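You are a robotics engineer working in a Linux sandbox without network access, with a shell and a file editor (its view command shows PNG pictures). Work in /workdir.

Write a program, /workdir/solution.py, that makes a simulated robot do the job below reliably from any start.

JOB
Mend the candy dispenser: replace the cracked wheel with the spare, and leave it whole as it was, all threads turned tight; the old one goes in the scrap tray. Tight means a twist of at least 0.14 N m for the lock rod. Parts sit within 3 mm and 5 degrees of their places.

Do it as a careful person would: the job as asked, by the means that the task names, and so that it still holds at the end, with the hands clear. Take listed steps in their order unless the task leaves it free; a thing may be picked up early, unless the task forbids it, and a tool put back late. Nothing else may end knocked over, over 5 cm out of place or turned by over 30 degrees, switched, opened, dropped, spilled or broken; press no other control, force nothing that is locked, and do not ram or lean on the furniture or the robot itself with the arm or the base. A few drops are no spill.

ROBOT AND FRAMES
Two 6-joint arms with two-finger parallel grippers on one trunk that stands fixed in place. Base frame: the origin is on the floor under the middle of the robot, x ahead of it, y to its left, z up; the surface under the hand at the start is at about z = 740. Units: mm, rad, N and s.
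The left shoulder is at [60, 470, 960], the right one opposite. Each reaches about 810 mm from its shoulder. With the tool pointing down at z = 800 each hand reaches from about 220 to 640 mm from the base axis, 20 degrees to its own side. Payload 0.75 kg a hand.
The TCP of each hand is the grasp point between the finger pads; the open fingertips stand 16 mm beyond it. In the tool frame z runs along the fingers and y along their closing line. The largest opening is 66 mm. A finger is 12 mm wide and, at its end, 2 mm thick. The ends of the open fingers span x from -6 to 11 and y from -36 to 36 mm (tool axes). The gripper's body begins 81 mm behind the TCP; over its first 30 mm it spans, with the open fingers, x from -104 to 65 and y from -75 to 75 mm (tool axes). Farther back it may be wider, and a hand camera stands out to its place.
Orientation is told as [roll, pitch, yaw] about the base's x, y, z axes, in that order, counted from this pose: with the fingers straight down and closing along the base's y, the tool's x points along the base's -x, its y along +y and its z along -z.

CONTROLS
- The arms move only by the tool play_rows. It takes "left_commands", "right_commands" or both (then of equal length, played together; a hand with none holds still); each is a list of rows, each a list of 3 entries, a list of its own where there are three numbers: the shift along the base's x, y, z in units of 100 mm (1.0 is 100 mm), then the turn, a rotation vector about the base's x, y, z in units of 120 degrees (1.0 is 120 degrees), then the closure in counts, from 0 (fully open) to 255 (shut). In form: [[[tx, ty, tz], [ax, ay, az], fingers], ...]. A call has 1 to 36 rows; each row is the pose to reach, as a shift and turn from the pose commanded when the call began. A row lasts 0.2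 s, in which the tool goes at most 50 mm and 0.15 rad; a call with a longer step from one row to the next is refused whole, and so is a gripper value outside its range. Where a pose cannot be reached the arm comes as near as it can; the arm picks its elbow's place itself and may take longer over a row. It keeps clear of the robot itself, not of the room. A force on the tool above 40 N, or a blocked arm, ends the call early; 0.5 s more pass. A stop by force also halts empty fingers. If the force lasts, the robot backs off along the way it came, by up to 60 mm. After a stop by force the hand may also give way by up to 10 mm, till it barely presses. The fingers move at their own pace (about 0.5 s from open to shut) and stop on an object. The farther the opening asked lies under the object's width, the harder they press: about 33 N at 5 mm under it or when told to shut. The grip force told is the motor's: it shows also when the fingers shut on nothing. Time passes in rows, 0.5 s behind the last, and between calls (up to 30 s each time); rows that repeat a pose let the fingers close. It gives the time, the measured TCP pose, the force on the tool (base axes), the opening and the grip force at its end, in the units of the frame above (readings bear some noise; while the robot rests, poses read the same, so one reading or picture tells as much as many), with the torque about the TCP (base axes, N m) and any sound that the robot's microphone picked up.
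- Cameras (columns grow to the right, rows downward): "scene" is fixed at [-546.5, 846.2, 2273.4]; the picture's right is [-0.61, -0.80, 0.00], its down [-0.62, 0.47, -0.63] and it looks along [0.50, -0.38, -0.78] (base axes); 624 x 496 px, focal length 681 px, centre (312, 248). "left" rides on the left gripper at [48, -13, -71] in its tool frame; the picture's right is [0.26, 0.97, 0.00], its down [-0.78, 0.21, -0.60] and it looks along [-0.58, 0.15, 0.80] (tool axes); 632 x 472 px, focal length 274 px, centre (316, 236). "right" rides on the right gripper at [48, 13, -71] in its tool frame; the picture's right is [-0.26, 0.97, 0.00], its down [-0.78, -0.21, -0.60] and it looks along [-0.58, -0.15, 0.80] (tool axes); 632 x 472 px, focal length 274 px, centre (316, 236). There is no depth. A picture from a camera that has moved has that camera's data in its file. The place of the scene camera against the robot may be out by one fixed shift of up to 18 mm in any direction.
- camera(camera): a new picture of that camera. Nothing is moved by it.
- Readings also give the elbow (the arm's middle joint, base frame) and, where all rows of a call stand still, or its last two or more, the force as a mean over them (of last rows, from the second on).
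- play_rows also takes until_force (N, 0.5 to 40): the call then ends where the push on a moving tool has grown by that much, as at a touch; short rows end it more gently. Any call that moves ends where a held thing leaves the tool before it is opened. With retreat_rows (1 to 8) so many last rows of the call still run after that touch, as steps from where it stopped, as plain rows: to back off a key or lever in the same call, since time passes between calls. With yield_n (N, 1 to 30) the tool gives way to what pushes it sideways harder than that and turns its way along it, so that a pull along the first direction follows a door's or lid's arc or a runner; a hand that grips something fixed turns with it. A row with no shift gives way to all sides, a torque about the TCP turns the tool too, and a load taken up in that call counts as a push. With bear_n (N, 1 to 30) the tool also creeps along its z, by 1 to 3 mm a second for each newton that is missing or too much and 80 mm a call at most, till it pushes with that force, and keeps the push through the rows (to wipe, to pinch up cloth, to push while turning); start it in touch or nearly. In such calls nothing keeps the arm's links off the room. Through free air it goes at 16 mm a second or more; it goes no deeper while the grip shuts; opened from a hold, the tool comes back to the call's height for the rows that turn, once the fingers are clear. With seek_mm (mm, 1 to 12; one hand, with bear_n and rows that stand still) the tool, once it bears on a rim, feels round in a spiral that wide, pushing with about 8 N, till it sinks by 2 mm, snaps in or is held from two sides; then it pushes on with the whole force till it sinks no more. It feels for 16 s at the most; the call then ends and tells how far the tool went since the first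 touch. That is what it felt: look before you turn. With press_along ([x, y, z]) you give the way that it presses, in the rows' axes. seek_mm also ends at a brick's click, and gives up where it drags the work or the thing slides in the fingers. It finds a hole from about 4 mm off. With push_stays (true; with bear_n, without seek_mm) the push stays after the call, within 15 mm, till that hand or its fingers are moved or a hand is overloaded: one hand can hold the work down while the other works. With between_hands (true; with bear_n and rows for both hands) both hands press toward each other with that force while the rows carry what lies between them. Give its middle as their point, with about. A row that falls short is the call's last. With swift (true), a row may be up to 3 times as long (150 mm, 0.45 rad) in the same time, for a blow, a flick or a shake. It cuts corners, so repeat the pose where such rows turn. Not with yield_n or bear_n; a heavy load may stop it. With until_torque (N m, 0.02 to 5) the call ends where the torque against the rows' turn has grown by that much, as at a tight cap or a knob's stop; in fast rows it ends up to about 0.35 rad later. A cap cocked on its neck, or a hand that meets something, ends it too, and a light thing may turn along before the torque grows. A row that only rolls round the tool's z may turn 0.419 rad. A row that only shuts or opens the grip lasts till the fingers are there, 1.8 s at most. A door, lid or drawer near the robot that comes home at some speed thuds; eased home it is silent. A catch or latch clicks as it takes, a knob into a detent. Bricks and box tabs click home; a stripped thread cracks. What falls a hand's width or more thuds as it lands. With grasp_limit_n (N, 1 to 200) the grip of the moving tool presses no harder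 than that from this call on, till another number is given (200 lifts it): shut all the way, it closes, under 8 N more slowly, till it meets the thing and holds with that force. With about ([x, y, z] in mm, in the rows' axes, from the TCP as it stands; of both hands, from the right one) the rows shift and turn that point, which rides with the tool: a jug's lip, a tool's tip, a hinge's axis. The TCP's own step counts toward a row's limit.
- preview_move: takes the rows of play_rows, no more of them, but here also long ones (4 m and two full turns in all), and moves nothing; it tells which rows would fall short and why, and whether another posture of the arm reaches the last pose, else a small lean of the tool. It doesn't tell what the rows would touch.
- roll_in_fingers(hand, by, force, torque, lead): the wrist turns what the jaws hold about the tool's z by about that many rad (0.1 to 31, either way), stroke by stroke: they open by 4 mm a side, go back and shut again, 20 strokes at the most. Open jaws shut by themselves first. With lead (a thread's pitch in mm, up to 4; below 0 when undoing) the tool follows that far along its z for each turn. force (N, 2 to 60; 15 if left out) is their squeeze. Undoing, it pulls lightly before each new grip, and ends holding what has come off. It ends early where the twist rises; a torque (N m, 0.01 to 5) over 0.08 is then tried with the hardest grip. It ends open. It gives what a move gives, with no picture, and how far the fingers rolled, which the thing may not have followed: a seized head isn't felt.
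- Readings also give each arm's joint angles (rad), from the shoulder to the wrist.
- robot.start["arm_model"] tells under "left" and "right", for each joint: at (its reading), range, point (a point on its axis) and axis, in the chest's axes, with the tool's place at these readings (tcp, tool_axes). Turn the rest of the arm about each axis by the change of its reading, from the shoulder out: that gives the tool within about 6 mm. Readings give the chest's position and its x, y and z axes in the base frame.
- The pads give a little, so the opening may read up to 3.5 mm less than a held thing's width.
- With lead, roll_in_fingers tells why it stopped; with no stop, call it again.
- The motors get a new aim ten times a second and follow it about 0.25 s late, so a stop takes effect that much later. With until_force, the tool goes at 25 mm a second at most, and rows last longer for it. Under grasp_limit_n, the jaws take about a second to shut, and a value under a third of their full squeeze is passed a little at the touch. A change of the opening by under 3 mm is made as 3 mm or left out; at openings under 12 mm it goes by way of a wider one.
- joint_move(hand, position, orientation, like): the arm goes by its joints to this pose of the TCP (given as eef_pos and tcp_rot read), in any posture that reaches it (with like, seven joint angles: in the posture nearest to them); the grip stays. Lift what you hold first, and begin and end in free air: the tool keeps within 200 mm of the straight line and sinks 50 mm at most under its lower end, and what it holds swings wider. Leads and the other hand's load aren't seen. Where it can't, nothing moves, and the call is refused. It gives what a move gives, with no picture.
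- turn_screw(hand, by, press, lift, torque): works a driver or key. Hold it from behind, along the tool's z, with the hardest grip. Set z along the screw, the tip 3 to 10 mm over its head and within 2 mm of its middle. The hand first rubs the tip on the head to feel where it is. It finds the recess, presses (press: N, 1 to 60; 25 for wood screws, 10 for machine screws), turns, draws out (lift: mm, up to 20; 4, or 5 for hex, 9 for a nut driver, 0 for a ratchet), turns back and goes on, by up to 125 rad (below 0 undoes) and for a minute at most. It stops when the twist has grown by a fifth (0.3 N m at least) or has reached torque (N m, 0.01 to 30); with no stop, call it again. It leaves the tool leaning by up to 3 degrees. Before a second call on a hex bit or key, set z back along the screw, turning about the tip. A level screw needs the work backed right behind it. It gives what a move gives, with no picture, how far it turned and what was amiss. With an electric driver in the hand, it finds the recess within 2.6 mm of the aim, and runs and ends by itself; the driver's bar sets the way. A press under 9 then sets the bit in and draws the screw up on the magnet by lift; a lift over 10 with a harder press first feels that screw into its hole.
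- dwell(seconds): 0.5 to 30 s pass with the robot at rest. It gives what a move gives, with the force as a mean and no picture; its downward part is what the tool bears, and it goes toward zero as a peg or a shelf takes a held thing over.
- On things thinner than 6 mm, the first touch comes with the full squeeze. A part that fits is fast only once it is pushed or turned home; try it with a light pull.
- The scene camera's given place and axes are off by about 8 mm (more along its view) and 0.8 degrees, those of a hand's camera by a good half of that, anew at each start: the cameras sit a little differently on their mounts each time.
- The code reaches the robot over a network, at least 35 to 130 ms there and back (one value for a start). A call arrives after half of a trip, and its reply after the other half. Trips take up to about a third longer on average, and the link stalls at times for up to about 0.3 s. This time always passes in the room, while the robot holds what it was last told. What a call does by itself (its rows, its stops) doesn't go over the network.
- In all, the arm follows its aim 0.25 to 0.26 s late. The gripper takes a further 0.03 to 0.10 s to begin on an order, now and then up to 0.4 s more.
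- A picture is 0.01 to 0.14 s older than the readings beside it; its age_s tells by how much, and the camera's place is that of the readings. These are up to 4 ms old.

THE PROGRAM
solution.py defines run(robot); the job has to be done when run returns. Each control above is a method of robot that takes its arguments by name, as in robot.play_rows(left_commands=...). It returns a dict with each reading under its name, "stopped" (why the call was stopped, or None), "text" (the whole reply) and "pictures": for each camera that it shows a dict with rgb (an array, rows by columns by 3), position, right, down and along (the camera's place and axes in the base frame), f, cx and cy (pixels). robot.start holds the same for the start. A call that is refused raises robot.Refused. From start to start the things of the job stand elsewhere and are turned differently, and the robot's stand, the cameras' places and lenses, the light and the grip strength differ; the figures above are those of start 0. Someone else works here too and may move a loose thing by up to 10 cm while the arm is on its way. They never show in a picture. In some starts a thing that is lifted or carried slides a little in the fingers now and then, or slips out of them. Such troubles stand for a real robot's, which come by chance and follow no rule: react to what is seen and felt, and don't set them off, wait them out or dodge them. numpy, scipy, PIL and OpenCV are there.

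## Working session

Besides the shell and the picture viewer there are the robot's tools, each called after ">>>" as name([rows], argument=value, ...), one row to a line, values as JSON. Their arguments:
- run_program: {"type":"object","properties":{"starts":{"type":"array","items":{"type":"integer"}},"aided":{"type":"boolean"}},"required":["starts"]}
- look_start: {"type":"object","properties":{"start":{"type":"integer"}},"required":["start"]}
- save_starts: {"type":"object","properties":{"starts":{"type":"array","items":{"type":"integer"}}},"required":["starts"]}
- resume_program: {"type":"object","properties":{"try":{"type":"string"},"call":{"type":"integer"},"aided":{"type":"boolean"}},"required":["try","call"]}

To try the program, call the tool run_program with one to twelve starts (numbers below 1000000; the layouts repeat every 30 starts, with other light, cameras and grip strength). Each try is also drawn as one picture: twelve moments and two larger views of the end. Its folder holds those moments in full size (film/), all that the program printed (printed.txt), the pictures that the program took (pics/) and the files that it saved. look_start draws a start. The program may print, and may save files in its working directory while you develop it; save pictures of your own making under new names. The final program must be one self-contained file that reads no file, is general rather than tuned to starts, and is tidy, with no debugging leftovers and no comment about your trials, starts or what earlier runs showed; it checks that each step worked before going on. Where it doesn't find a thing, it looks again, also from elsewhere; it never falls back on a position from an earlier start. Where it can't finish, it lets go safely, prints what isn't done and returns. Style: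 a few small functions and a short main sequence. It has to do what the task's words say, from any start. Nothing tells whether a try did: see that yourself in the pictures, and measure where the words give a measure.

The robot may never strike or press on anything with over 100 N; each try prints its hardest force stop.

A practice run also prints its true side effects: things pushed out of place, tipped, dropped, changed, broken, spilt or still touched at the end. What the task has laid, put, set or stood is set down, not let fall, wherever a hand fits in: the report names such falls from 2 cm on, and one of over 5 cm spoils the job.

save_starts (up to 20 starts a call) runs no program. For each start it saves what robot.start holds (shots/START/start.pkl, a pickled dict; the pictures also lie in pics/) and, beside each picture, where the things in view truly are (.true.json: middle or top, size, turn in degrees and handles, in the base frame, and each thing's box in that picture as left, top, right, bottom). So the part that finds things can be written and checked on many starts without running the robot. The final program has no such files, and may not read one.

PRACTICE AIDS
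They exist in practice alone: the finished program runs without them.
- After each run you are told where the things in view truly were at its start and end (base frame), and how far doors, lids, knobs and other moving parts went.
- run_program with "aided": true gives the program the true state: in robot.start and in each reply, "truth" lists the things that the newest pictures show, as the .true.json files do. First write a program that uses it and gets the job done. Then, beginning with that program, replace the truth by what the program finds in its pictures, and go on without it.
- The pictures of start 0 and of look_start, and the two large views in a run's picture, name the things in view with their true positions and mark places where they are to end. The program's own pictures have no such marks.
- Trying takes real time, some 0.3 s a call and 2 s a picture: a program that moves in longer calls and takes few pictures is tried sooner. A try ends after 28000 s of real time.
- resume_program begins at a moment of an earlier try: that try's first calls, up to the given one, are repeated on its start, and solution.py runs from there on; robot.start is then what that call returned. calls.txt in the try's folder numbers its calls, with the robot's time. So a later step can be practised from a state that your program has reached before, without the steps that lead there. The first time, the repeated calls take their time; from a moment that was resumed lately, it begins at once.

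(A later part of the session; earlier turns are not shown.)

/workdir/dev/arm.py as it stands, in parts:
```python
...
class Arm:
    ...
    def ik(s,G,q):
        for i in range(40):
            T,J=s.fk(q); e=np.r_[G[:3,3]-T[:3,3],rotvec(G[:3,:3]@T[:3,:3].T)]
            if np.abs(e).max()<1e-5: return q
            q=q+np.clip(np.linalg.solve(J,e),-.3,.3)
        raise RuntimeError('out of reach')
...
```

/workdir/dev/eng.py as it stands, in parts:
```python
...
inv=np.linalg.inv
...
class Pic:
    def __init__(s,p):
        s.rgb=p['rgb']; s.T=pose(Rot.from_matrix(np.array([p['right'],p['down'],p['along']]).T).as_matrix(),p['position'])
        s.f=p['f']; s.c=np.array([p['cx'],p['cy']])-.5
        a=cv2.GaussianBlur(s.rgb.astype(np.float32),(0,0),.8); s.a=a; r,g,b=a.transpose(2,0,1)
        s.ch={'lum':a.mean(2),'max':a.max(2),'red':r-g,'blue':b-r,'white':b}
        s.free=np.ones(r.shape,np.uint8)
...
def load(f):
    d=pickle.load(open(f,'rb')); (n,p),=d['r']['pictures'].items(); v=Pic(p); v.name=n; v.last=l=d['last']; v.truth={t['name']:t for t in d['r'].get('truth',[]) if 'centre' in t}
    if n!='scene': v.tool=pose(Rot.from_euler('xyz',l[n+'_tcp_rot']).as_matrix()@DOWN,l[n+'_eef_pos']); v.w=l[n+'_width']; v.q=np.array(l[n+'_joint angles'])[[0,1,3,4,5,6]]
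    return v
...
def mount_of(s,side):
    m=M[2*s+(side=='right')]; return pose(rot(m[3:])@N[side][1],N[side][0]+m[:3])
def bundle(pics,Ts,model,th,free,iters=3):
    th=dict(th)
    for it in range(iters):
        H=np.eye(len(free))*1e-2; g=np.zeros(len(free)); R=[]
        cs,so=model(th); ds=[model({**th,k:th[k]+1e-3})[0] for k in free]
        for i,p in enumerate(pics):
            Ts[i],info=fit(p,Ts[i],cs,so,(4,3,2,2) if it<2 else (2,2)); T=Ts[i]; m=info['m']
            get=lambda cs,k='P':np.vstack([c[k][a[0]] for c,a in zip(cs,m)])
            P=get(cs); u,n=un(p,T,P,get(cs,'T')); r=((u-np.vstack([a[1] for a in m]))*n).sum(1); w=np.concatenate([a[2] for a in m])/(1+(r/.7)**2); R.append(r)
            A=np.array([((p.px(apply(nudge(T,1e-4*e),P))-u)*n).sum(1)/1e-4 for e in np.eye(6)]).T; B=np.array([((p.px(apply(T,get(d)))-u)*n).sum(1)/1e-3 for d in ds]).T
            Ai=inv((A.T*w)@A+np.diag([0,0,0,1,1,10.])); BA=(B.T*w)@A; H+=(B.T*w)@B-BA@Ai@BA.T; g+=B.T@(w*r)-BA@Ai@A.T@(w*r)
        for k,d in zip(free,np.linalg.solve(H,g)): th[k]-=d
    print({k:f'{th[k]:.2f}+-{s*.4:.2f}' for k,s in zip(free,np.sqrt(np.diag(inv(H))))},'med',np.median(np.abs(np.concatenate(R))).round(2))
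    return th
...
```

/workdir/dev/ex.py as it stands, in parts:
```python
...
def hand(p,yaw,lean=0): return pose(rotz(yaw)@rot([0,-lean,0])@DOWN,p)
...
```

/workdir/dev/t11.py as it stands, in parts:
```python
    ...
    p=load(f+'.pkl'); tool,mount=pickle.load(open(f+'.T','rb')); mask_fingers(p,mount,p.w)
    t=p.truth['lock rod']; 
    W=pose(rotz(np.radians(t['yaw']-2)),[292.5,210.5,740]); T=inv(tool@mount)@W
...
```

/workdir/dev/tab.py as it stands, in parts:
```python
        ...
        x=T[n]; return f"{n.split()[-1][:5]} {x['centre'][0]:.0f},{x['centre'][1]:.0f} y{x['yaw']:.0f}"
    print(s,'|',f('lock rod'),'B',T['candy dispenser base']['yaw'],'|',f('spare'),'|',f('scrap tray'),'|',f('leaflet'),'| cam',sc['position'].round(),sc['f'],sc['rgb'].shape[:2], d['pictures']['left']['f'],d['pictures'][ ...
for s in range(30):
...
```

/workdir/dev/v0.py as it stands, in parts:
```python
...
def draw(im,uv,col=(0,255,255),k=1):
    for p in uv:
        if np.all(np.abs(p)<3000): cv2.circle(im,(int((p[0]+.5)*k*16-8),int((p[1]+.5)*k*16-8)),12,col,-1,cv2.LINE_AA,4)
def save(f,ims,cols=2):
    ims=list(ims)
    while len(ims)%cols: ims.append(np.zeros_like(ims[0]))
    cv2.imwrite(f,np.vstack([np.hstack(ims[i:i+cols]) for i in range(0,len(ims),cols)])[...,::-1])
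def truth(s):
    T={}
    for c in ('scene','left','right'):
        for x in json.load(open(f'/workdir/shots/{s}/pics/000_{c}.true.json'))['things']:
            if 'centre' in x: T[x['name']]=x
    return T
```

```bash
cd /workdir
cd dev && cat > t16.py <<'E'
from v0 import *
ims=[]
for s in range(30):
    T=truth(s); k=.2; im=np.full((190,300,3),255,np.uint8)
    P=lambda p:(int((900-p[1])*k),int((900-p[0])*k))
    for y in(470,-470): cv2.circle(im,P((60,y)),int(580*k),(180,180,255),1)
    cv2.line(im,P((150,900)),P((150,-600)),(0,0,0),1)
    for n,t in T.items():
        if n in('lock rod','spare'): cv2.circle(im,P(t['centre']),int((66 if n!='spare' else 39)*k),(255,0,0) if n!='spare' else (0,160,0),-1)
        if n in('leaflet','scrap tray'):
            b=cv2.boxPoints((t['centre'][:2],t['size'][:2],t['yaw'])); cv2.fillPoly(im,[np.array([P(p) for p in b])],(220,200,0) if n[0]=='s' else (150,150,150))
    cv2.putText(im,str(s),(3,15),0,.5,(0,0,0)); cv2.rectangle(im,(0,0),(299,189),(0,0,0)); ims.append(im)
save('m.png',ims,5)
E
python t16.py; cat fing.py | head -60
```

```text
from v0 import *
from scipy.optimize import least_squares
from scipy.ndimage import map_coordinates
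from scipy.sparse import lil_matrix
R0=np.diag([-1.,1.,-1.])
pics=[]
nom={'left':[],'right':[]}
for s in range(30):
    d=pickle.load(open(f'../shots/{s}/start.pkl','rb'))
    for side in ('left','right'):
        v=View(d['pictures'][side]); Rt=Rot.from_euler('xyz',d[side+'_tcp_rot']).as_matrix()@R0
        nom[side].append(((v.o-d[side+'_eef_pos'])@Rt,Rt.T@v.R))
        pics.append(dict(side=side,s=s,g=np.log(cv2.GaussianBlur(v.rgb.max(2).astype(np.float32),(0,0),0.7)+10),lin=cv2.GaussianBlur(v.rgb.max(2).astype(np.float32),(0,0),0.7),w=d[side+'_width'],k=len(pics),rgb=v.rgb))
N={k:(np.mean([a for a,b in v],0),Rot.from_matrix([b for a,b in v]).mean().as_matrix()) for k,v in nom.items()}
for k in N: print(k,N[k][0].round(2),N[k][1].T.round(4), Rot.from_matrix(N[k][1]).as_rotvec())
v=load('../runs/004_start0/c_half.pkl'); lin=cv2.GaussianBlur(v.rgb.max(2).astype(np.float32),(0,0),0.7)
pics.append(dict(side='right',s=0,lin=lin,g=np.log(lin+10),w=33.1,k=1,rgb=v.rgb))
f=273.8;c=np.array([315.5,235.5])
def proj(P,side,m):
    o,R=N[side]; q=(P-o-m[:3])@(Rot.from_rotvec(m[3:]).as_matrix()@R); return q[...,:2]/q[...,2:]*f+c
# lines as end points (x, y beyond pad, z)
def lines(th):
    return np.array([[[th[2],th[3],-14],[th[0],th[1],13]],[[6,0,th[4]],[-1,0,th[5]]],[[th[6],th[7],13],[th[8],th[9],-35]]])
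th=np.array([8.5,3.5,16,14,16,16,-3.5,0,-17,0.])
CNT=[25,8,25]
def pts(th,w):
    L=lines(th); P=[];T=[];S=[]
    for sg in(1,-1):
        for (a,b),n in zip(L,CNT):
            p=a+np.linspace(0,1,n)[:,None]*(b-a); p[:,1]=sg*(p[:,1]+w/2); P.append(p); t=(b-a)*[1,sg,1]; T.append(np.tile(t/np.linalg.norm(t),(n,1))*sg)
    return np.vstack(P),np.vstack(T)
def un(th,p,m):
    P,T=pts(th,p['w']); u=proj(P,p['side'],m); t=proj(P+T*.1,p['side'],m)-u; t/=np.linalg.norm(t,axis=1)[:,None]; return u,np.c_[-t[:,1],t[:,0]]
def samp(g,u): return map_coordinates(g,[u[...,1],u[...,0]],order=1,mode='nearest')
M=np.zeros((60,6))
def edges(p,u,n,reach):
    d=np.arange(-reach,reach+.01,.25); q=u[:,None]+d[None,:,None]*n[:,None]
    im=p['g'] if reach>4 else p['lin']
    pr=samp(im,q+.75*n[:,None])-samp(im,q-.75*n[:,None])
    if reach>4: pr=pr*(samp(p['lin'],q-4*n[:,None])<75)*(samp(p['lin'],q+3*n[:,None])>70)
    i=pr.argmax(1); return u+d[i][:,None]*n, pr.max(1)>(0.2 if reach>4 else 15)
for it,reach in enumerate([35,25,12,6,3,2]):
    obs=[]
    for p in pics:
        u,n=un(th,p,M[p['k']]); e,ok=edges(p,u,n,reach); obs.append((e,ok))
    def res(x):
        t=x[:10]; m=x[10:].reshape(60,6); r=[]
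        for p,(e,ok) in zip(pics,obs):
            u,n=un(t,p,m[p['k']]); z=((u-e)*n).sum(1)*ok/0.4; sc=reach/3/0.4; r.append(np.sign(z)*sc*np.sqrt(np.log1p((z/sc)**2)))
        return np.concatenate(r+[(m/[2.5,2.5,2.5,.005,.005,.005]).ravel()*(1 if reach<4 else 3)])
    n1=2*sum(CNT); S=lil_matrix((n1*len(pics)+360,370),dtype=int); S[:n1*len(pics),:10]=1
    for i,p in enumerate(pics): S[i*n1:(i+1)*n1,10+6*p['k']:16+6*p['k']]=1
    for i in range(360): S[n1*len(pics)+i,10+i]=1
    x=np.r_[th,M.ravel()]
    from scipy.optimize._numdiff import approx_derivative
    for k in range(6):
        J=approx_derivative(res,x,sparsity=S,method='2-point',abs_step=1e-5).toarray(); x=x-np.linalg.solve(J.T@J,J.T@res(x))*0.7
    th=x[:10]; M=x[10:].reshape(60,6); r=res(x)[:n1*len(pics)]*.4
    print(reach,th.round(2),np.median(np.abs(r)).round(3),r.std().round(3))
print('mean',M[0::2].mean(0).round(4),M[1::2].mean(0).round(4),'std',M.std(0).round(4))
```

View /workdir/dev/m.png

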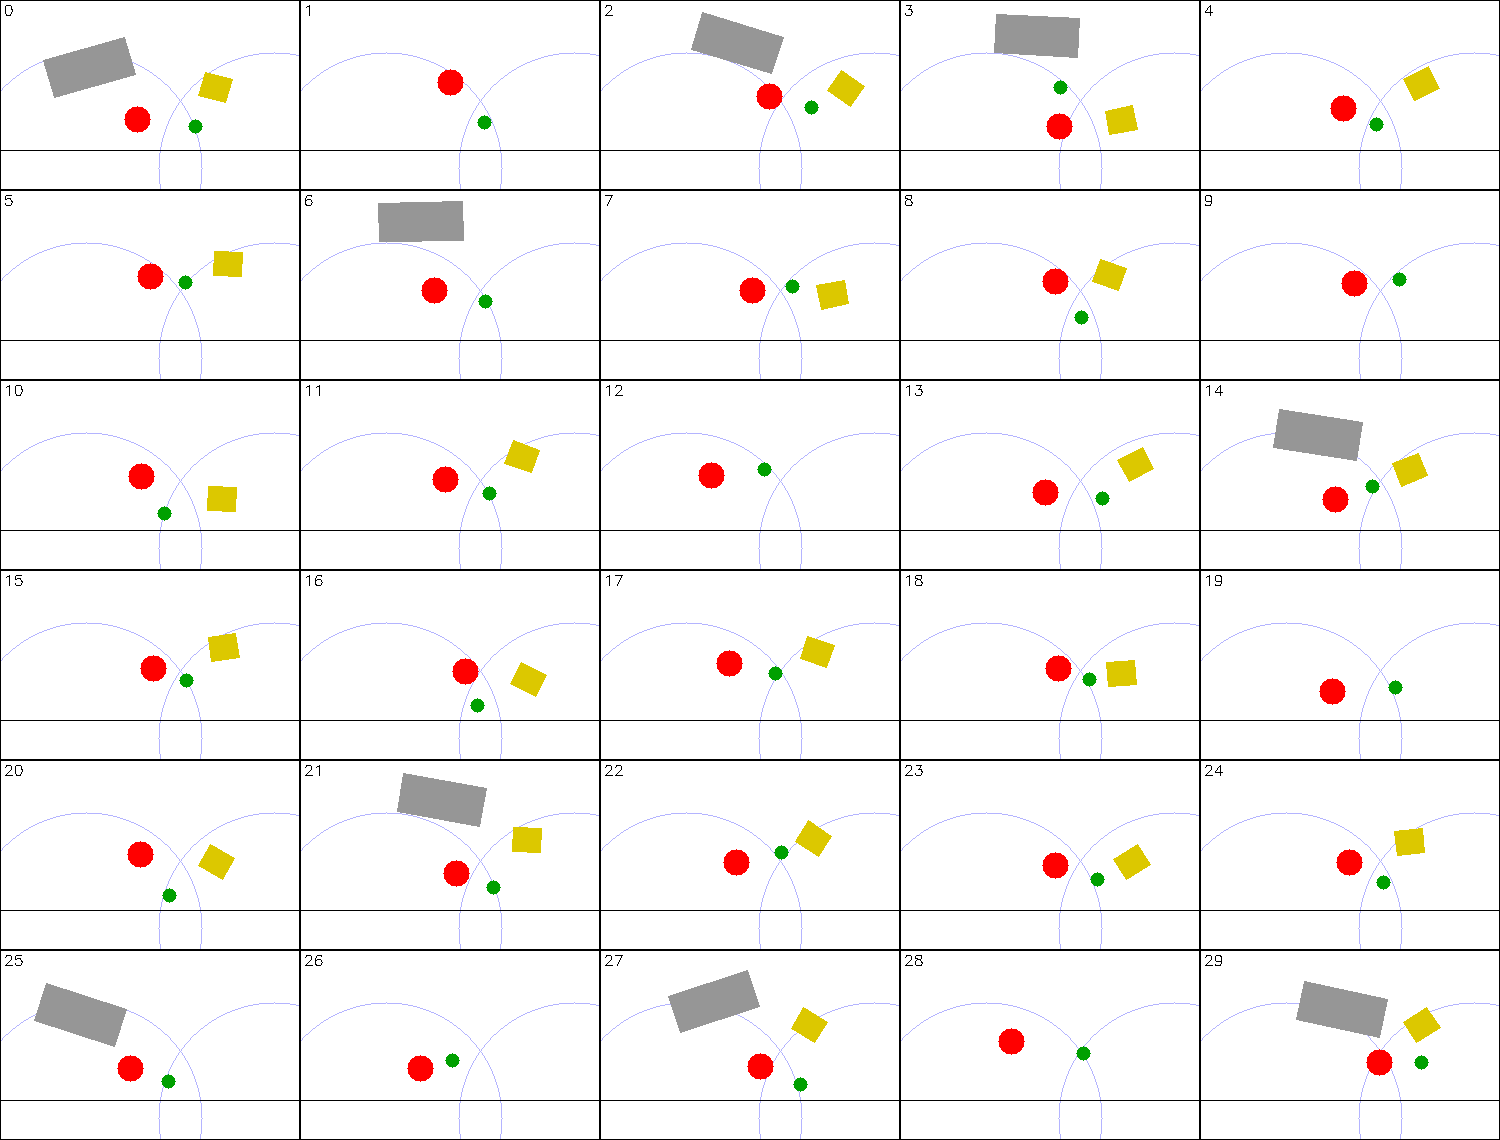

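```bash
cd /workdir/dev && cat > t17.py <<'E'
from ex import *
class Rb: pass
rb=Rb(); rb.start=pickle.load(open(f'../shots/0/start.pkl','rb'))
for n in ('left','right'):
    A=Arm(rb,n); print(A.rng.T, A.pt, np.linalg.norm(A.pt[2]-A.pt[1]),np.linalg.norm(A.pt[4]-A.pt[2]),np.linalg.norm(A.home[:3,3]-A.pt[4]))
A=Arm(rb,'left')
for z in (760,900,1060):
    for r in (180,220,260,300,400,500):
        print(z,r,A.ik(hand([60+r,470,z],0),A.q),round(np.hypot(r,z+200-960)))
# table colour over starts
for s in range(0,30,3):
    d=pickle.load(open(f'../shots/{s}/start.pkl','rb')); o=[]
    for c in ('scene','left','right'):
        a=d['pictures'][c]['rgb'].astype(float); b=cv2.GaussianBlur(a,(0,0),2); m=(b[...,1]>b[...,0]*1.06)&(b[...,1]>b[...,2]*1.06)&(b[...,1]>60)
        o+=[np.median(b[m],0).round(),np.median(np.abs(a-b)[m]).round(1)]
    print(s,*o)
E
python t17.py
```

```text
[[-3.05 -1.82  0.03 -3.05 -1.83 -3.05]
 [ 3.05  1.22  3.11  3.05  2.2   3.05]] [[  60.   470.   911.9]
 [  60.   470.   960. ]
 [  83.2  455.5 1264.6]
 [ 252.7  349.9 1275.1]
 [ 337.5  297.1 1280.4]
 [ 336.4  297.7 1175.6]] 305.8261761197036 300.0144829837386 199.71407061096127
[[-3.05 -1.82  0.03 -3.05 -1.83 -3.05]
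 [ 3.05  1.22  3.11  3.05  2.2   3.05]] [[  60.  -470.   912. ]
 [  60.  -470.   960. ]
 [ 166.6 -254.8 1149.5]
 [ 249.7  -86.9 1219.4]
 [ 291.3   -3.  1254.4]
 [ 290.7   -4.2 1149.6]] 305.9164101515314 299.9288915726527 199.81744168115074
760 180 [-0.    0.14  2.73 -0.    0.27 -0.  ] 180
760 220 [-0.    0.2   2.59 -0.    0.35 -0.  ] 220
760 260 [-0.    0.27  2.45 -0.    0.42 -0.  ] 260
760 300 [-0.    0.34  2.3  -0.    0.5  -0.  ] 300
760 400 [-0.    0.54  1.9  -0.    0.71 -0.  ] 400
760 500 [-0.    0.78  1.4  -0.    0.96 -0.  ] 500
900 180 [-0.   -0.45  2.57 -0.    1.02 -0.  ] 228
900 220 [-0.   -0.3   2.45 -0.    0.99 -0.  ] 261
900 260 [-0.   -0.16  2.32 -0.    0.99 -0.  ] 295
900 300 [-0.   -0.04  2.18 -0.    1.   -0.  ] 331
900 400 [-0.    0.25  1.79 -0.    1.1  -0.  ] 424
900 500 [-0.    0.57  1.28 -0.    1.3  -0.  ] 519
1060 180 [-0.   -0.6   2.11 -0.    1.63 -0.  ] 350
1060 220 [-0.   -0.46  2.02 -0.    1.59 -0.  ] 372
1060 260 [-0.   -0.33  1.91 -0.    1.56 -0.  ] 397
1060 300 [-0.   -0.2   1.79 -0.    1.55 -0.  ] 424
1060 400 [-0.    0.14  1.4  -0.    1.61 -0.  ] 500
1060 500 [-0.    0.56  0.75 -0.    1.83 -0.  ] 583
0 [147. 170. 146.] 1.8 [176. 198. 170.] 1.6 [130. 149. 126.] 0.8
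3 [142. 164. 141.] 1.5 [157. 175. 143.] 1.1 [134. 161. 140.] 1.4
6 [132. 145. 115.] 0.6 [144. 153. 123.] 1.0 [148. 157. 123.] 0.7
9 [138. 158. 133.] 0.8 [164. 178. 148.] 0.6 [147. 159. 133.] 2.6
12 [130. 138. 103.] 1.7 [150. 159. 126.] 1.4 [159. 171. 138.] 1.7
15 [130. 141. 118.] 0.6 [161. 172. 150.] 1.2 [140. 150. 124.] 0.6
18 [180. 191. 153.] 0.7 [193. 205. 168.] 0.7 [141. 153. 127.] 1.1
21 [165. 179. 150.] 1.2 [141. 152. 129.] 0.9 [147. 162. 135.] 1.3
24 [155. 178. 157.] 1.8 [129. 146. 130.] 0.6 [153. 167. 146.] 1.0
27 [142. 157. 125.] 1.1 [150. 159. 127.] 1.1 [137. 147. 113.] 0.6
```

```bash
mkdir -p /workdir/src && cd /workdir/src && cat > a_head.py <<'E'
"""Mend the candy dispenser: swap its cracked wheel for the spare and close it up again.

The left hand undoes the lock rod and sets the lid (with the rod standing in it), the globe and
the brush disc aside. The cracked wheel goes to the scrap tray, the spare onto the post, the
other parts go back as they were, and the rod is turned tight. Parts are found by fitting their
edges to the pictures of the hand cameras. Lengths are in mm, angles in rad, poses are 4x4.
"""
from dataclasses import dataclass
from math import pi, radians

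import cv2
import numpy as np
from numpy.linalg import inv, norm
from scipy import ndimage
from scipy.spatial.transform import Rotation

TABLE = 740.0


class Trouble(Exception):
    """A step did not work out."""


# ---------------------------------------------------------------- geometry

def pose(position=(0, 0, 0), turn=(0, 0, 0)):
    """A pose, or a stack of poses, from positions and rotation vectors."""
    position, turn = np.broadcast_arrays(position, turn)
    result = np.tile(np.eye(4), (turn.size // 3, 1, 1))
    result[:, :3, :3] = Rotation.from_rotvec(turn.reshape(-1, 3).astype(float)).as_matrix()
    result[:, :3, 3] = position.reshape(-1, 3)
    return result.reshape(turn.shape[:-1] + (4, 4))


def up(height):
    return pose(np.multiply.outer(height, (0, 0, 1)))


def spin(angle):
    return pose(turn=np.multiply.outer(angle, (0, 0, 1)))


def pitch(angle):
    return pose(turn=np.multiply.outer(angle, (0, 1, 0)))


def turn_of(frame):
    return Rotation.from_matrix(frame[:3, :3]).as_rotvec()


def yaw_of(frame):
    return np.arctan2(frame[1, 0], frame[0, 0])


def tilt_of(frame):
    return np.arccos(np.clip(frame[2, 2], -1, 1))


def level(frame):
    return pose(frame[:3, 3]) @ spin(yaw_of(frame))


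def apart(first, second):
    """The level distance between two poses."""
    return norm(first[..., :2, 3] - second[..., :2, 3], axis=-1)


def moved(frame, points):
    """Rows of points, taken through a pose or a stack of poses."""
    return np.asarray(points) @ np.swapaxes(frame[..., :3, :3], -1, -2) + frame[..., None, :3, 3]


DOWN = pitch(pi)


E
cat > b_vision.py <<'E'
# ---------------------------------------------------------------- seeing

EDGE = np.dtype([("at", float, 3), ("along", float, 3), ("tint", float, 3),
                 ("side", float), ("rounding", float)])
NEAR, FAR = 1, -1

# How the colour on the inner side of an edge tends to differ from that on its outer side.
PLAIN, RED, BLUE, WHITE, GREY, YELLOW, DARK, GLASS = np.array([
    [0, 0, 0], [1, -1, 0], [-1, 0, 1], [0, 0, 1], [1, -2, 1], [1, 0, -1], [0, -1, 0], [-2, 0, 0]])


def ring(radius, height, tint, count, side=0, middle=(0, 0), rounding=0):
    """Points on a level circle; with a side, only its near or far half shows as an edge."""
    angle = np.arange(count) * 2 * pi / count
    edges = np.zeros(count, EDGE)
    edges["at"] = radius * np.c_[np.cos(angle), np.sin(angle), 0 * angle] + (*middle, height)
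    edges["along"] = np.c_[-np.sin(angle), np.cos(angle), 0 * angle]
    edges["tint"], edges["side"], edges["rounding"] = tint, side, rounding
    return edges


def line(start, end, tint, count, side=0):
    span = np.subtract(end, start)
    edges = np.zeros(count, EDGE)
    edges["at"] = start + np.outer(np.linspace(.12, .88, count), span)
    edges["along"], edges["tint"], edges["side"] = span / norm(span), tint, side
    return edges


def polygon(corners, height, tint, count, side=0):
    corners = [(*corner, height) for corner in corners]
    return np.concatenate([line(start, end, tint, count, side)
                           for start, end in zip(corners, corners[1:] + corners[:1])])


def around(radius, *degrees):
    return [(radius * np.cos(angle), radius * np.sin(angle)) for angle in np.radians(degrees)]


def outward(edges):
    return np.cross(edges["along"], (0, 0, 1))


def sample(image, pixels):
    rows = np.clip(pixels, -9, 9999).reshape(-1, pixels.shape[-2], 2).astype(np.float32)
    values = np.concatenate([cv2.remap(image, rows[first:first + 30000], None, cv2.INTER_LINEAR)
                             for first in range(0, len(rows), 30000)])
    return values.reshape(pixels.shape[:-1] + image.shape[2:])


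class Picture:
    """A picture, with a mask of where it is clear of the fingers and of what they hold."""

    def __init__(self, data, arm=None):
        self.rgb = cv2.GaussianBlur(np.float32(data["rgb"]), (0, 0), .8)
        self.focal, self.centre = data["f"], np.array([data["cx"], data["cy"]]) - .5
        axes = np.transpose([data["right"], data["down"], data["along"]])
        self.given = pose(data["position"], turn_of(axes))
        self.clear = np.zeros(self.rgb.shape[:2], np.float32)
        self.clear[4:-4, 4:-4] = 1
        self.arm, self.joints = arm, arm.joints if arm else None

    @property
    def camera(self):
        return self.arm.true_pose(self.joints) @ self.arm.mount if self.arm else self.given

    def project(self, points):
        return points[..., :2] / np.maximum(points[..., 2:], 1) * self.focal + self.centre

    def shows(self, pixels):
        return sample(self.clear, pixels) > .5

    def hide(self, points):
        hull = cv2.convexHull(self.project(points).clip(-5000, 5000).astype(np.int32))
        cv2.fillConvexPoly(self.clear, hull, 0)
        cv2.polylines(self.clear, [hull], True, 0, 7)

    def contrast(self, seen, edges, gap):
        """From -1 to 1 for each pose: whether the colours differ across the edges as they should."""
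        inner, outer = (self.project(moved(seen, edges["at"] + shift * outward(edges)))
                        for shift in (-gap, gap))
        change = ((sample(self.rgb, inner) - sample(self.rgb, outer)) * edges["tint"]).sum(-1)
        shown = self.shows(inner) & self.shows(outer)
        return (np.tanh(change / 25) * shown).sum(-1) / np.maximum(shown.sum(-1), .6 * len(edges))

    def edges_near(self, pixels, normals, tint, reach):
        """How far along each normal the likeliest edge lies, and how much it counts."""
        steps = np.arange(-reach - .5, reach + .6, .5)
        probes = pixels[:, None] + steps[:, None] * normals[:, None]
        change = (sample(self.rgb, probes + .8 * normals[:, None])
                  - sample(self.rgb, probes - .8 * normals[:, None]))
        any_change = norm(change, axis=-1) * np.where(tint.any(1), .15, .6)[:, None]
        strength = np.maximum((change * tint[:, None]).sum(-1), any_change)
        before, here, after = strength[:, :-2], strength[:, 1:-1], strength[:, 2:]
        score = here * (here >= before) * (here > after) * np.exp(-.5 * (steps[1:-1] / reach) ** 2)
        best = np.arange(len(pixels)), score.argmax(1)
        fraction = (before - after)[best] / np.minimum((before - 2 * here + after)[best], -1e-6)
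        return (steps[1:-1][best[1]] + .25 * np.clip(fraction, -1, 1),
                np.minimum(here[best] / 15, 1) * (score[best] > 3))


@dataclass
class Shape:
    """A thing's edges about the middle of its foot; the outline is what it is searched by."""
    outline: np.ndarray
    details: tuple = ()
    solids: tuple = ()          # upright cylinders (radius, foot, top) that hide edges
    period: float = 0           # the turn after which it looks the same; 0 if it is round

    @property
    def edges(self):
        return np.concatenate([self.outline, *self.details])

    def in_sight(self, eye):
        """The edges that show from a point; on a rounded wall, where the view grazes it."""
        edges = self.edges
        out, rounding = outward(edges), edges["rounding"][:, None]
        core = edges["at"] - rounding * out
        across, above = ((eye - core) * out).sum(1, keepdims=True), (eye - core)[:, 2:]
        graze = np.arctan2(above, across) - np.arccos(
            np.minimum(rounding / np.hypot(across, above), 1))
        edges["at"] = core + rounding * (np.cos(graze) * out + np.sin(graze) * (0, 0, 1))
        keep = (edges["side"] * across[:, 0] >= 0) & (np.abs(graze * rounding)[:, 0] < 20)
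        at, ray = edges["at"], eye - edges["at"]
        for radius, foot, top in self.solids:
            enter, leave = np.sort([(foot - at[:, 2]) / ray[:, 2], (top - at[:, 2]) / ray[:, 2]], 0)
            nearest = -(at * ray)[:, :2].sum(1) / ((ray * ray)[:, :2].sum(1) + 1e-9)
            passes = at + np.clip(nearest, np.maximum(enter, 0), leave)[:, None] * ray
            keep &= (leave < .003) | (norm(passes[:, :2], axis=1) > radius + 1)
        return edges[keep]


def fit(picture, shape, guess, spread, reaches=(12, 8, 5, 3, 2, 2)):
    """The pose near a guess that lays a shape on the picture's edges, and the share it meets."""
    start, spread = inv(picture.camera) @ guess, np.array(spread, float)
    change = np.zeros(6)
    for reach in reaches:
        seen = start @ pose(change[:3], change[3:])
        edges = shape.in_sight(inv(seen)[:3, 3])
        edges = edges[picture.shows(picture.project(moved(seen, edges["at"])))]
        if len(edges) < .2 * len(shape.edges):
            return guess, 0.0
        pixels = picture.project(moved(seen, edges["at"]))
        tangents = picture.project(moved(seen, edges["at"] + .05 * edges["along"])) - pixels
        normals = tangents[:, ::-1] * (1, -1) / (norm(tangents, axis=1)[:, None] + 1e-12)
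        offsets, weights = picture.edges_near(pixels, normals, edges["tint"], reach)
        nudged = change + 1e-4 * np.eye(6)
        shifted = picture.project(moved(start @ pose(nudged[:, :3], nudged[:, 3:]), edges["at"]))
        slopes = ((shifted - pixels) * normals).sum(-1) / 1e-4
        step = np.zeros(6)
        for _ in range(5):
            trusted = slopes * weights / ((reach / 2) ** 2 + 4 * (offsets - step @ slopes) ** 2)
            step = np.linalg.solve(trusted @ slopes.T + np.diag(spread ** -2),
                                   trusted @ offsets - change / spread ** 2)
        change += step
    share = np.mean((np.abs(offsets - step @ slopes) < 1) & (weights > 0))
    return guess @ pose(change[:3], change[3:]), share


def finger_edges(width):
    corners = np.array([[[15.6, 16.9, -18.3], [8.2, 2.1, 17.3]], [[7.1, 0, 17.1], [-2.1, 0, 17.1]],
                        [[-.2, -.4, 20.6], [-22.6, 5.7, -42.6]]]) + (0, width / 2, 0)
    return np.concatenate([line(*(ends * (1, side, 1))[::side], DARK, count)
                           for side in (1, -1) for ends, count in zip(corners, (25, 10, 25))])


def finger_hulls(width):
    hull = np.array([[-2, 0, 17.5], [8.5, 0, 17.5], [8.5, 2.5, 17.5], [19, 25, -36], [20, 5, -36],
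                     [24, 25, -66], [24, 7, -66], [-28, 25, -66], [-28, 7.5, -60]])
    return [(hull + (0, width / 2, 0)) * (1, side, 1) for side in (1, -1)]


E
cat > c_shapes.py <<'E'
# ---------------------------------------------------------------- the parts' shapes

def wheel_shape(tint):
    pockets = [ring(9.1, height, -tint, 30, side, middle)
               for middle in around(25.5, 0, 120, 240) for height, side in ((7, NEAR), (0, FAR))]
    return Shape(np.r_[ring(39, 0, tint, 72, NEAR), ring(39, 7, tint, 72, FAR)],
                 (ring(12, 22, PLAIN, 40), ring(3.45, 22, DARK, 20), *pockets),
                 ((12, 7, 22),), 2 * pi / 3)


OCTAGON = around(16.7, *range(0, 360, 45))
BLOCK = [(-14.6, -39.7), (14.6, -39.7), (14.6, -29.9), (-14.6, -29.9)]

KNOB = Shape(np.r_[polygon(OCTAGON, 0, -RED, 6, NEAR), polygon(OCTAGON, 15, -RED, 6, FAR)])
LID = Shape(np.r_[ring(55, 6, RED, 96, NEAR), ring(55, 8.2, RED, 96, FAR)],
            (ring(19, 28, PLAIN, 40, NEAR), ring(19, 14, PLAIN, 40, NEAR)))
GLOBE = Shape(ring(63, 40, GLASS, 96, rounding=40),
              (ring(52, 0, -GLASS, 72), ring(52, 84, GLASS, 96, FAR), ring(50, 84, -GLASS, 96, NEAR)))
DISC = Shape(ring(46, 3, GREY, 96),
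             (ring(12, 18, PLAIN, 40), polygon(BLOCK, 7.6, BLUE, 8, FAR), polygon(BLOCK, 3, BLUE, 8, NEAR),
              *(ring(12.2, 3, -GREY, 30, middle=middle) for middle in around(28, 34.4, 145.6))),
             ((12, 3, 18),), 2 * pi)
BASE = Shape(ring(52.7, 101.3, RED, 96), (ring(57.5, 103.8, PLAIN, 96),))
TRAY = Shape(polygon([(-70, -60), (70, -60), (70, 60), (-70, 60)], 26, YELLOW, 16), period=pi)


E
cat > d_arm.py <<'E'
# ---------------------------------------------------------------- moving

OPEN = 66.0


class Arm:
    """One arm, steered by its joints so that their friction and reading errors can be made up for.

    The joints are swing, shoulder, elbow, forearm roll, wrist bend and twist about the tool's z.
    """

    def __init__(self, robot, name):
        self.robot, self.name = robot, name
        model = robot.start["arm_model"][name]
        knots = np.array([model["point"][joint] for joint in (1, 3, 5)] + [model["tcp"]])
        self.shoulder = knots[0] + robot.start["chest position"]
        self.upper, self.fore, self.hand = norm(np.diff(knots, axis=0), axis=1)
        self.error = np.zeros(7)            # of the six joint readings, and of the height
        self.doubt = np.diag(np.r_[np.radians([.01, .6, .8, 2, 2, 3]), 3] ** 2)
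        self.trim = np.zeros((2, 6))        # what experience adds to the friction model
        self.read(robot.start)
        self.aim, self.closure = self.joints, 0
        self.mount = inv(self.tool) @ Picture(robot.start["pictures"][name]).given

    def forward(self, joints):
        swing, shoulder, elbow, roll, bend, twist = np.moveaxis(joints, -1, 0)
        return (pose(self.shoulder) @ spin(swing) @ pitch(shoulder) @ up(self.upper) @ pitch(elbow)
                @ up(self.fore) @ spin(roll) @ pitch(bend) @ spin(twist) @ up(self.hand))

    def inverse(self, tool):
        x, y, z = np.moveaxis(tool[..., :3, 3] - self.hand * tool[..., :3, 2] - self.shoulder, -1, 0)
        swing = np.arctan2(y, x)
        elbow = np.arccos(np.clip((x * x + y * y + z * z - self.upper ** 2 - self.fore ** 2)
                                  / (2 * self.upper * self.fore), -1, 1))
        shoulder = np.arctan2(np.hypot(x, y), z) - np.arctan2(
            self.fore * np.sin(elbow), self.upper + self.fore * np.cos(elbow))
        wrist = pitch(-shoulder - elbow) @ spin(-swing) @ tool
        return np.stack([swing, shoulder, elbow, np.arctan2(wrist[..., 1, 2], wrist[..., 0, 2]),
                         np.arccos(np.clip(wrist[..., 2, 2], -1, 1)),
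                         np.arctan2(wrist[..., 2, 1], -wrist[..., 2, 0])], -1)

    def true_pose(self, joints, error=None):
        error = self.error if error is None else error
        return up(error[6]) @ self.forward(joints + error[:6])

    def joints_for(self, tool):
        return self.inverse(up(-self.error[6]) @ tool) - self.error[:6]

    def reaches(self, tool):
        _, _, elbow, roll, bend, twist = np.moveaxis(self.joints_for(tool), -1, 0)
        return ((.3 < elbow) & (elbow < 2.6) & (np.abs(roll) < 1.6)
                & (.25 < bend) & (bend < 2.15) & (np.abs(twist) < 2.85))

    @property
    def tool(self):
        return self.true_pose(self.joints)

    def read(self, reply):
        turn = Rotation.from_euler("xyz", reply[self.name + "_tcp_rot"]).as_rotvec()
        self.joints = self.inverse(pose(reply[self.name + "_eef_pos"], turn) @ DOWN)
        self.width = reply[self.name + "_width"]
        self.torque = reply[self.name + "_wrist_torque"][2]

    def learn(self, from_tool, height, earlier=None):
        """Refine the reading errors: a thing seen stands level, at its height, where it stood."""
        def misfit(error):
            thing = self.true_pose(self.joints, error) @ from_tool
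            before = self.true_pose(earlier[0], error) @ earlier[1] if earlier else thing
            return np.r_[thing[2, 3] - height, thing[:2, 2] * 200, (thing - before)[:2, 3]] / .8
        slopes = np.transpose([(misfit(self.error + nudge) - misfit(self.error)) / 1e-5
                               for nudge in 1e-5 * np.eye(7)])
        self.doubt += np.diag(np.radians([0, .05, .05, .1, .1, .02, 0]) ** 2)
        gain = self.doubt @ slopes.T @ inv(slopes @ self.doubt @ slopes.T + np.eye(5))
        self.error = self.error - gain @ misfit(self.error)
        self.doubt -= gain @ slopes @ self.doubt

    def slack(self, joints):
        """The aims between which friction holds each joint still at these angles."""
        far = norm(self.forward(joints)[:2, 3] - self.shoulder[:2]) - 400
        return joints + self.trim + 1e-3 * np.array([[-2.3, -38 - .09 * far, -13.5, -2.5, -4, -4.5],
                                                     [2.3, -2 - .025 * far, 2, 2.5, 4, 4.5]])

    def send(self, aims, **options):
        """Play rows of joint aims; tell why they were stopped, if they were."""
        for first in range(0, len(aims), 36):
            start, targets = self.forward(self.aim), self.forward(np.array(aims[first:first + 36]))
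            turns = np.array([turn_of(target @ inv(start)) for target in targets])
            turns *= norm(turns, axis=1).max() > .009
            rows = [[((target - start)[:3, 3] / 100).tolist(), (turn / radians(120)).tolist(),
                     self.closure] for target, turn in zip(targets, turns)]
            reply = self.robot.play_rows(**{self.name + "_commands": rows}, **options)
            self.read(reply)
            self.aim = self.inverse(pose(targets[-1, :3, 3], turn_of(pose(turn=turns[-1]) @ start)))
            if reply["stopped"]:
                self.aim = self.joints
                return reply["stopped"]
        return None

    def follow(self, path, touching=False):
        """Go along tool poses, leading each joint by its friction in the way it has to move."""
        aims, aim, passed, way = [], self.aim, self.joints, np.zeros(6)
        for joints in self.joints_for(np.array(path)):
            low, high = self.slack(joints)
            moving = np.abs(joints - passed) > np.array([.5, 1.5, 1, 1, 1.5, 1]) * 1e-3
            way = np.where(moving, np.sign(joints - passed), way)
            aim = np.clip(aim + way * moving * pi, low, high)
            passed = np.where(moving, joints, passed)
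            aims += [aim] if aims else [aim - joints + self.joints, aim]
        free = (np.abs(joints - self.joints) > .005) & (not touching)
        stopped = self.send(aims + [aim, aim])
        if stopped:
            raise Trouble(stopped)
        self.trim += np.array([way < 0, way > 0]) * free * .5 * np.clip(joints - self.joints, -.006, .006)
        self.trim = np.clip(self.trim, -.012, .012)

    def move(self, goal, stride=30, touching=False):
        """Go straight to a tool pose, so many mm to a row."""
        start = self.tool
        shift, turn = (goal - start)[:3, 3], turn_of(goal @ inv(start))
        turn *= norm(turn) > .012
        self.follow([pose(start[:3, 3] + part * shift, turn_of(pose(turn=part * turn) @ start))
                     for part in easing(max(norm(shift) / stride, norm(turn) / .09))], touching)

    def swing_path(self, goal):
        """The way to a far pose that turns the joints evenly and changes height evenly."""
        start, change = self.tool, self.joints_for(goal) - self.joints
        parts = easing(max(np.abs(change) @ (550, 400, 250, 100, 100, 0) / 40,
                           (np.abs(change[[0, 3, 5]]).sum() + abs(change[[1, 2, 4]].sum())) / .1))
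        path = self.true_pose(self.joints + np.outer(parts, change))
        path[:, 2, 3] = start[2, 3] + parts * (goal - start)[2, 3]
        return path

    def jump(self, goal):
        """Let the robot find its own way to a pose in free air; its aim is then known exactly."""
        self.aim = self.joints_for(goal)
        target = self.forward(self.aim)
        angles = Rotation.from_rotvec(turn_of(target @ DOWN)).as_euler("xyz")
        self.read(self.robot.joint_move(hand=self.name, position=target[:3, 3].tolist(),
                                        orientation=angles.tolist()))

    def jaws(self, width, **options):
        """Open to a width, or grip with 0, while the arm pushes no way at all."""
        self.closure = round(255 * (1 - width / OPEN))
        self.send([self.slack(self.joints).mean(0)] * 4, **options)

    def twist(self, angle, stride=.4, **options):
        """Turn the last joint alone; clockwise from above if the angle is positive."""
        count = int(np.ceil(abs(angle) / stride))
        return self.send([self.aim + (0, 0, 0, 0, 0, part * angle)
                          for part in (*np.linspace(0, 1, count + 1)[1:], 1)], **options)

    def picture(self):
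        picture = Picture(self.robot.camera(camera=self.name)["pictures"][self.name], self)
        self.hide_fingers(picture)
        return picture

    def hide_fingers(self, picture):
        for hull in finger_hulls(self.width):
            picture.hide(moved(inv(self.mount), hull))


def easing(rows):
    """The parts of a way done after each row, slowing down at the end."""
    count = max(int(np.ceil(rows)), 1)
    return np.r_[1:count, count - .4, count - .12, count] / count


E
cd /workdir/dev && cat > off.py <<'E'
# offline helpers: load the real program from src and old experiment pictures
import sys,glob,pickle,types,numpy as np,cv2
from v0 import draw,save,truth
np.set_printoptions(precision=2,suppress=True,linewidth=170)
S=types.ModuleType('sol'); sys.modules['sol']=S
src=''.join(open(f).read() for f in sorted(glob.glob('/workdir/src/[a-z]_*.py')))
open('/workdir/dev/sol.py','w').write(src); exec(compile(src,'/workdir/dev/sol.py','exec'),S.__dict__)
from sol import *
def old(f):
    d=pickle.load(open(f+'.pkl','rb')); (n,p),=d['r']['pictures'].items(); pic=Picture(p); tool,mount=pickle.load(open(f+'.T','rb')); pic.given=tool@mount; pic.tool=tool; pic.raw=p['rgb']
    for h in finger_hulls(d['last'][n+'_width']): pic.hide(moved(inv(mount),h))
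    pic.truth={t['name'].split()[-1]:t for t in d['r'].get('truth',[]) if 'centre' in t}; return pic
def overlay(pic,items,k=2,crop=None):
    im=cv2.resize(np.uint8(getattr(pic,'raw',pic.rgb)),None,fx=k,fy=k,interpolation=cv2.INTER_CUBIC)
    for (sh,W),col in zip(items,[(0,255,255),(255,0,255),(255,255,0),(0,0,255)]*5):
        T=inv(pic.camera)@W; u=pic.project(moved(T,sh.in_sight(inv(T)[:3,3])['at'])); draw(im,u[pic.shows(u)],col,k)
    if crop:
        sh,W=items[0]; u=(pic.project(moved(inv(pic.camera)@W,sh.edges['at'])).mean(0)*k).astype(int); u=np.clip(u,0,[im.shape[1],im.shape[0]])+crop; im=cv2.copyMakeBorder(im,crop,crop,crop,crop,0); im=im[u[1]-crop:u[1]+crop,u[0]-crop:u[0]+crop]
    return im
def fmt(W): return f'{W[:3,3]} {np.degrees(W[:2,2]).round(1)} y{np.degrees(yaw_of(W)):.1f}'
def bundle(pics,Ws,model,th,free,spread,iters=4):
    th=dict(th); spread=np.array(spread,float); W0=list(Ws)
    for it in range(iters):
        H=np.eye(len(free))*1e-1; g=np.zeros(len(free)); R=[]; reach=4 if it<2 else 2
        for i,p in enumerate(pics):
            sh=model(th); Ws[i],s=fit(p,sh,W0[i],spread,(8,5,4,reach)); T=inv(p.camera)@Ws[i]; eye=inv(T)[:3,3]; e=sh.in_sight(eye)
            u=p.project(moved(T,e['at'])); t=p.project(moved(T,e['at']+.05*e['along']))-u; n=t[:,::-1]*(1,-1)/norm(t,axis=1)[:,None]
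            r,w=p.edges_near(u,n,e['tint'],reach); w=w*p.shows(u)/(1+(r/(reach/3))**2); R.append(r[w>0])
            A=np.array([((p.project(moved(T@pose(x[:3],x[3:]),e['at']))-u)*n).sum(1)/1e-4 for x in 1e-4*np.eye(6)]).T
            B=np.array([((p.project(moved(T,model({**th,k:th[k]+1e-6}).in_sight(eye)['at']))-u)*n).sum(1)/1e-6 for k in free]).T
            Ai=inv((A.T*w)@A+np.diag(spread**-2)); BA=(B.T*w)@A; H+=(B.T*w)@B-BA@Ai@BA.T; g+=B.T@(w*r)
        for k,d in zip(free,np.linalg.solve(H,g)): th[k]+=d
    print({k:f'{th[k]:.2f}+-{s*.4:.2f}' for k,s in zip(free,np.sqrt(np.diag(inv(H))))},'med',np.median(np.abs(np.concatenate(R))).round(2))
    return th
E
cat > t18.py <<'E'
from off import *
import eng,time
class Rb: pass
E=[]
for s in range(30):
    rb=Rb(); rb.start=pickle.load(open(f'../shots/{s}/start.pkl','rb'))
    for n in('left','right'):
        A=Arm(rb,n); p=Picture(rb.start['pictures'][n],A)
        t=time.time(); W,sh=fit(p,Shape(finger_edges(A.width)),A.tool,(4,4,4,.005,.005,.005),(35,25,16,10,6,3,2,2)); t=time.time()-t
        M=inv(W)@p.camera; d=inv(eng.mount_of(s,n))[:3,3]-inv(M)[:3,3]; E.append(d)
        if norm(d)>.6 or sh<.6: print(s,n,d,round(sh,2))
    if s<3: print(rb.start['chest position'],A.joints,rb.start['right_joint angles'],t)
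print(np.median(E,0),np.median(np.abs(E),0))
E
python t18.py
```

```text
[0.0, -0.2, 960.1] [ 1.11  0.91  0.31 -0.    1.94  1.11] [1.112, 0.707, 0.0, 0.506, 0.0, 1.941, 1.108] 0.01369619369506836
[0.1, -0.2, 960.0] [ 1.07  0.61  0.82 -0.    1.73  1.07] [1.072, 0.41, 0.0, 1.016, 0.0, 1.728, 1.072] 0.012938737869262695
[-0.0, 0.1, 960.0] [ 1.05  0.45  1.05 -0.    1.65  1.05] [1.052, 0.257, 0.0, 1.248, -0.002, 1.651, 1.051] 0.012916088104248047
[ 0.   -0.05  0.04] [0.02 0.05 0.05]
```

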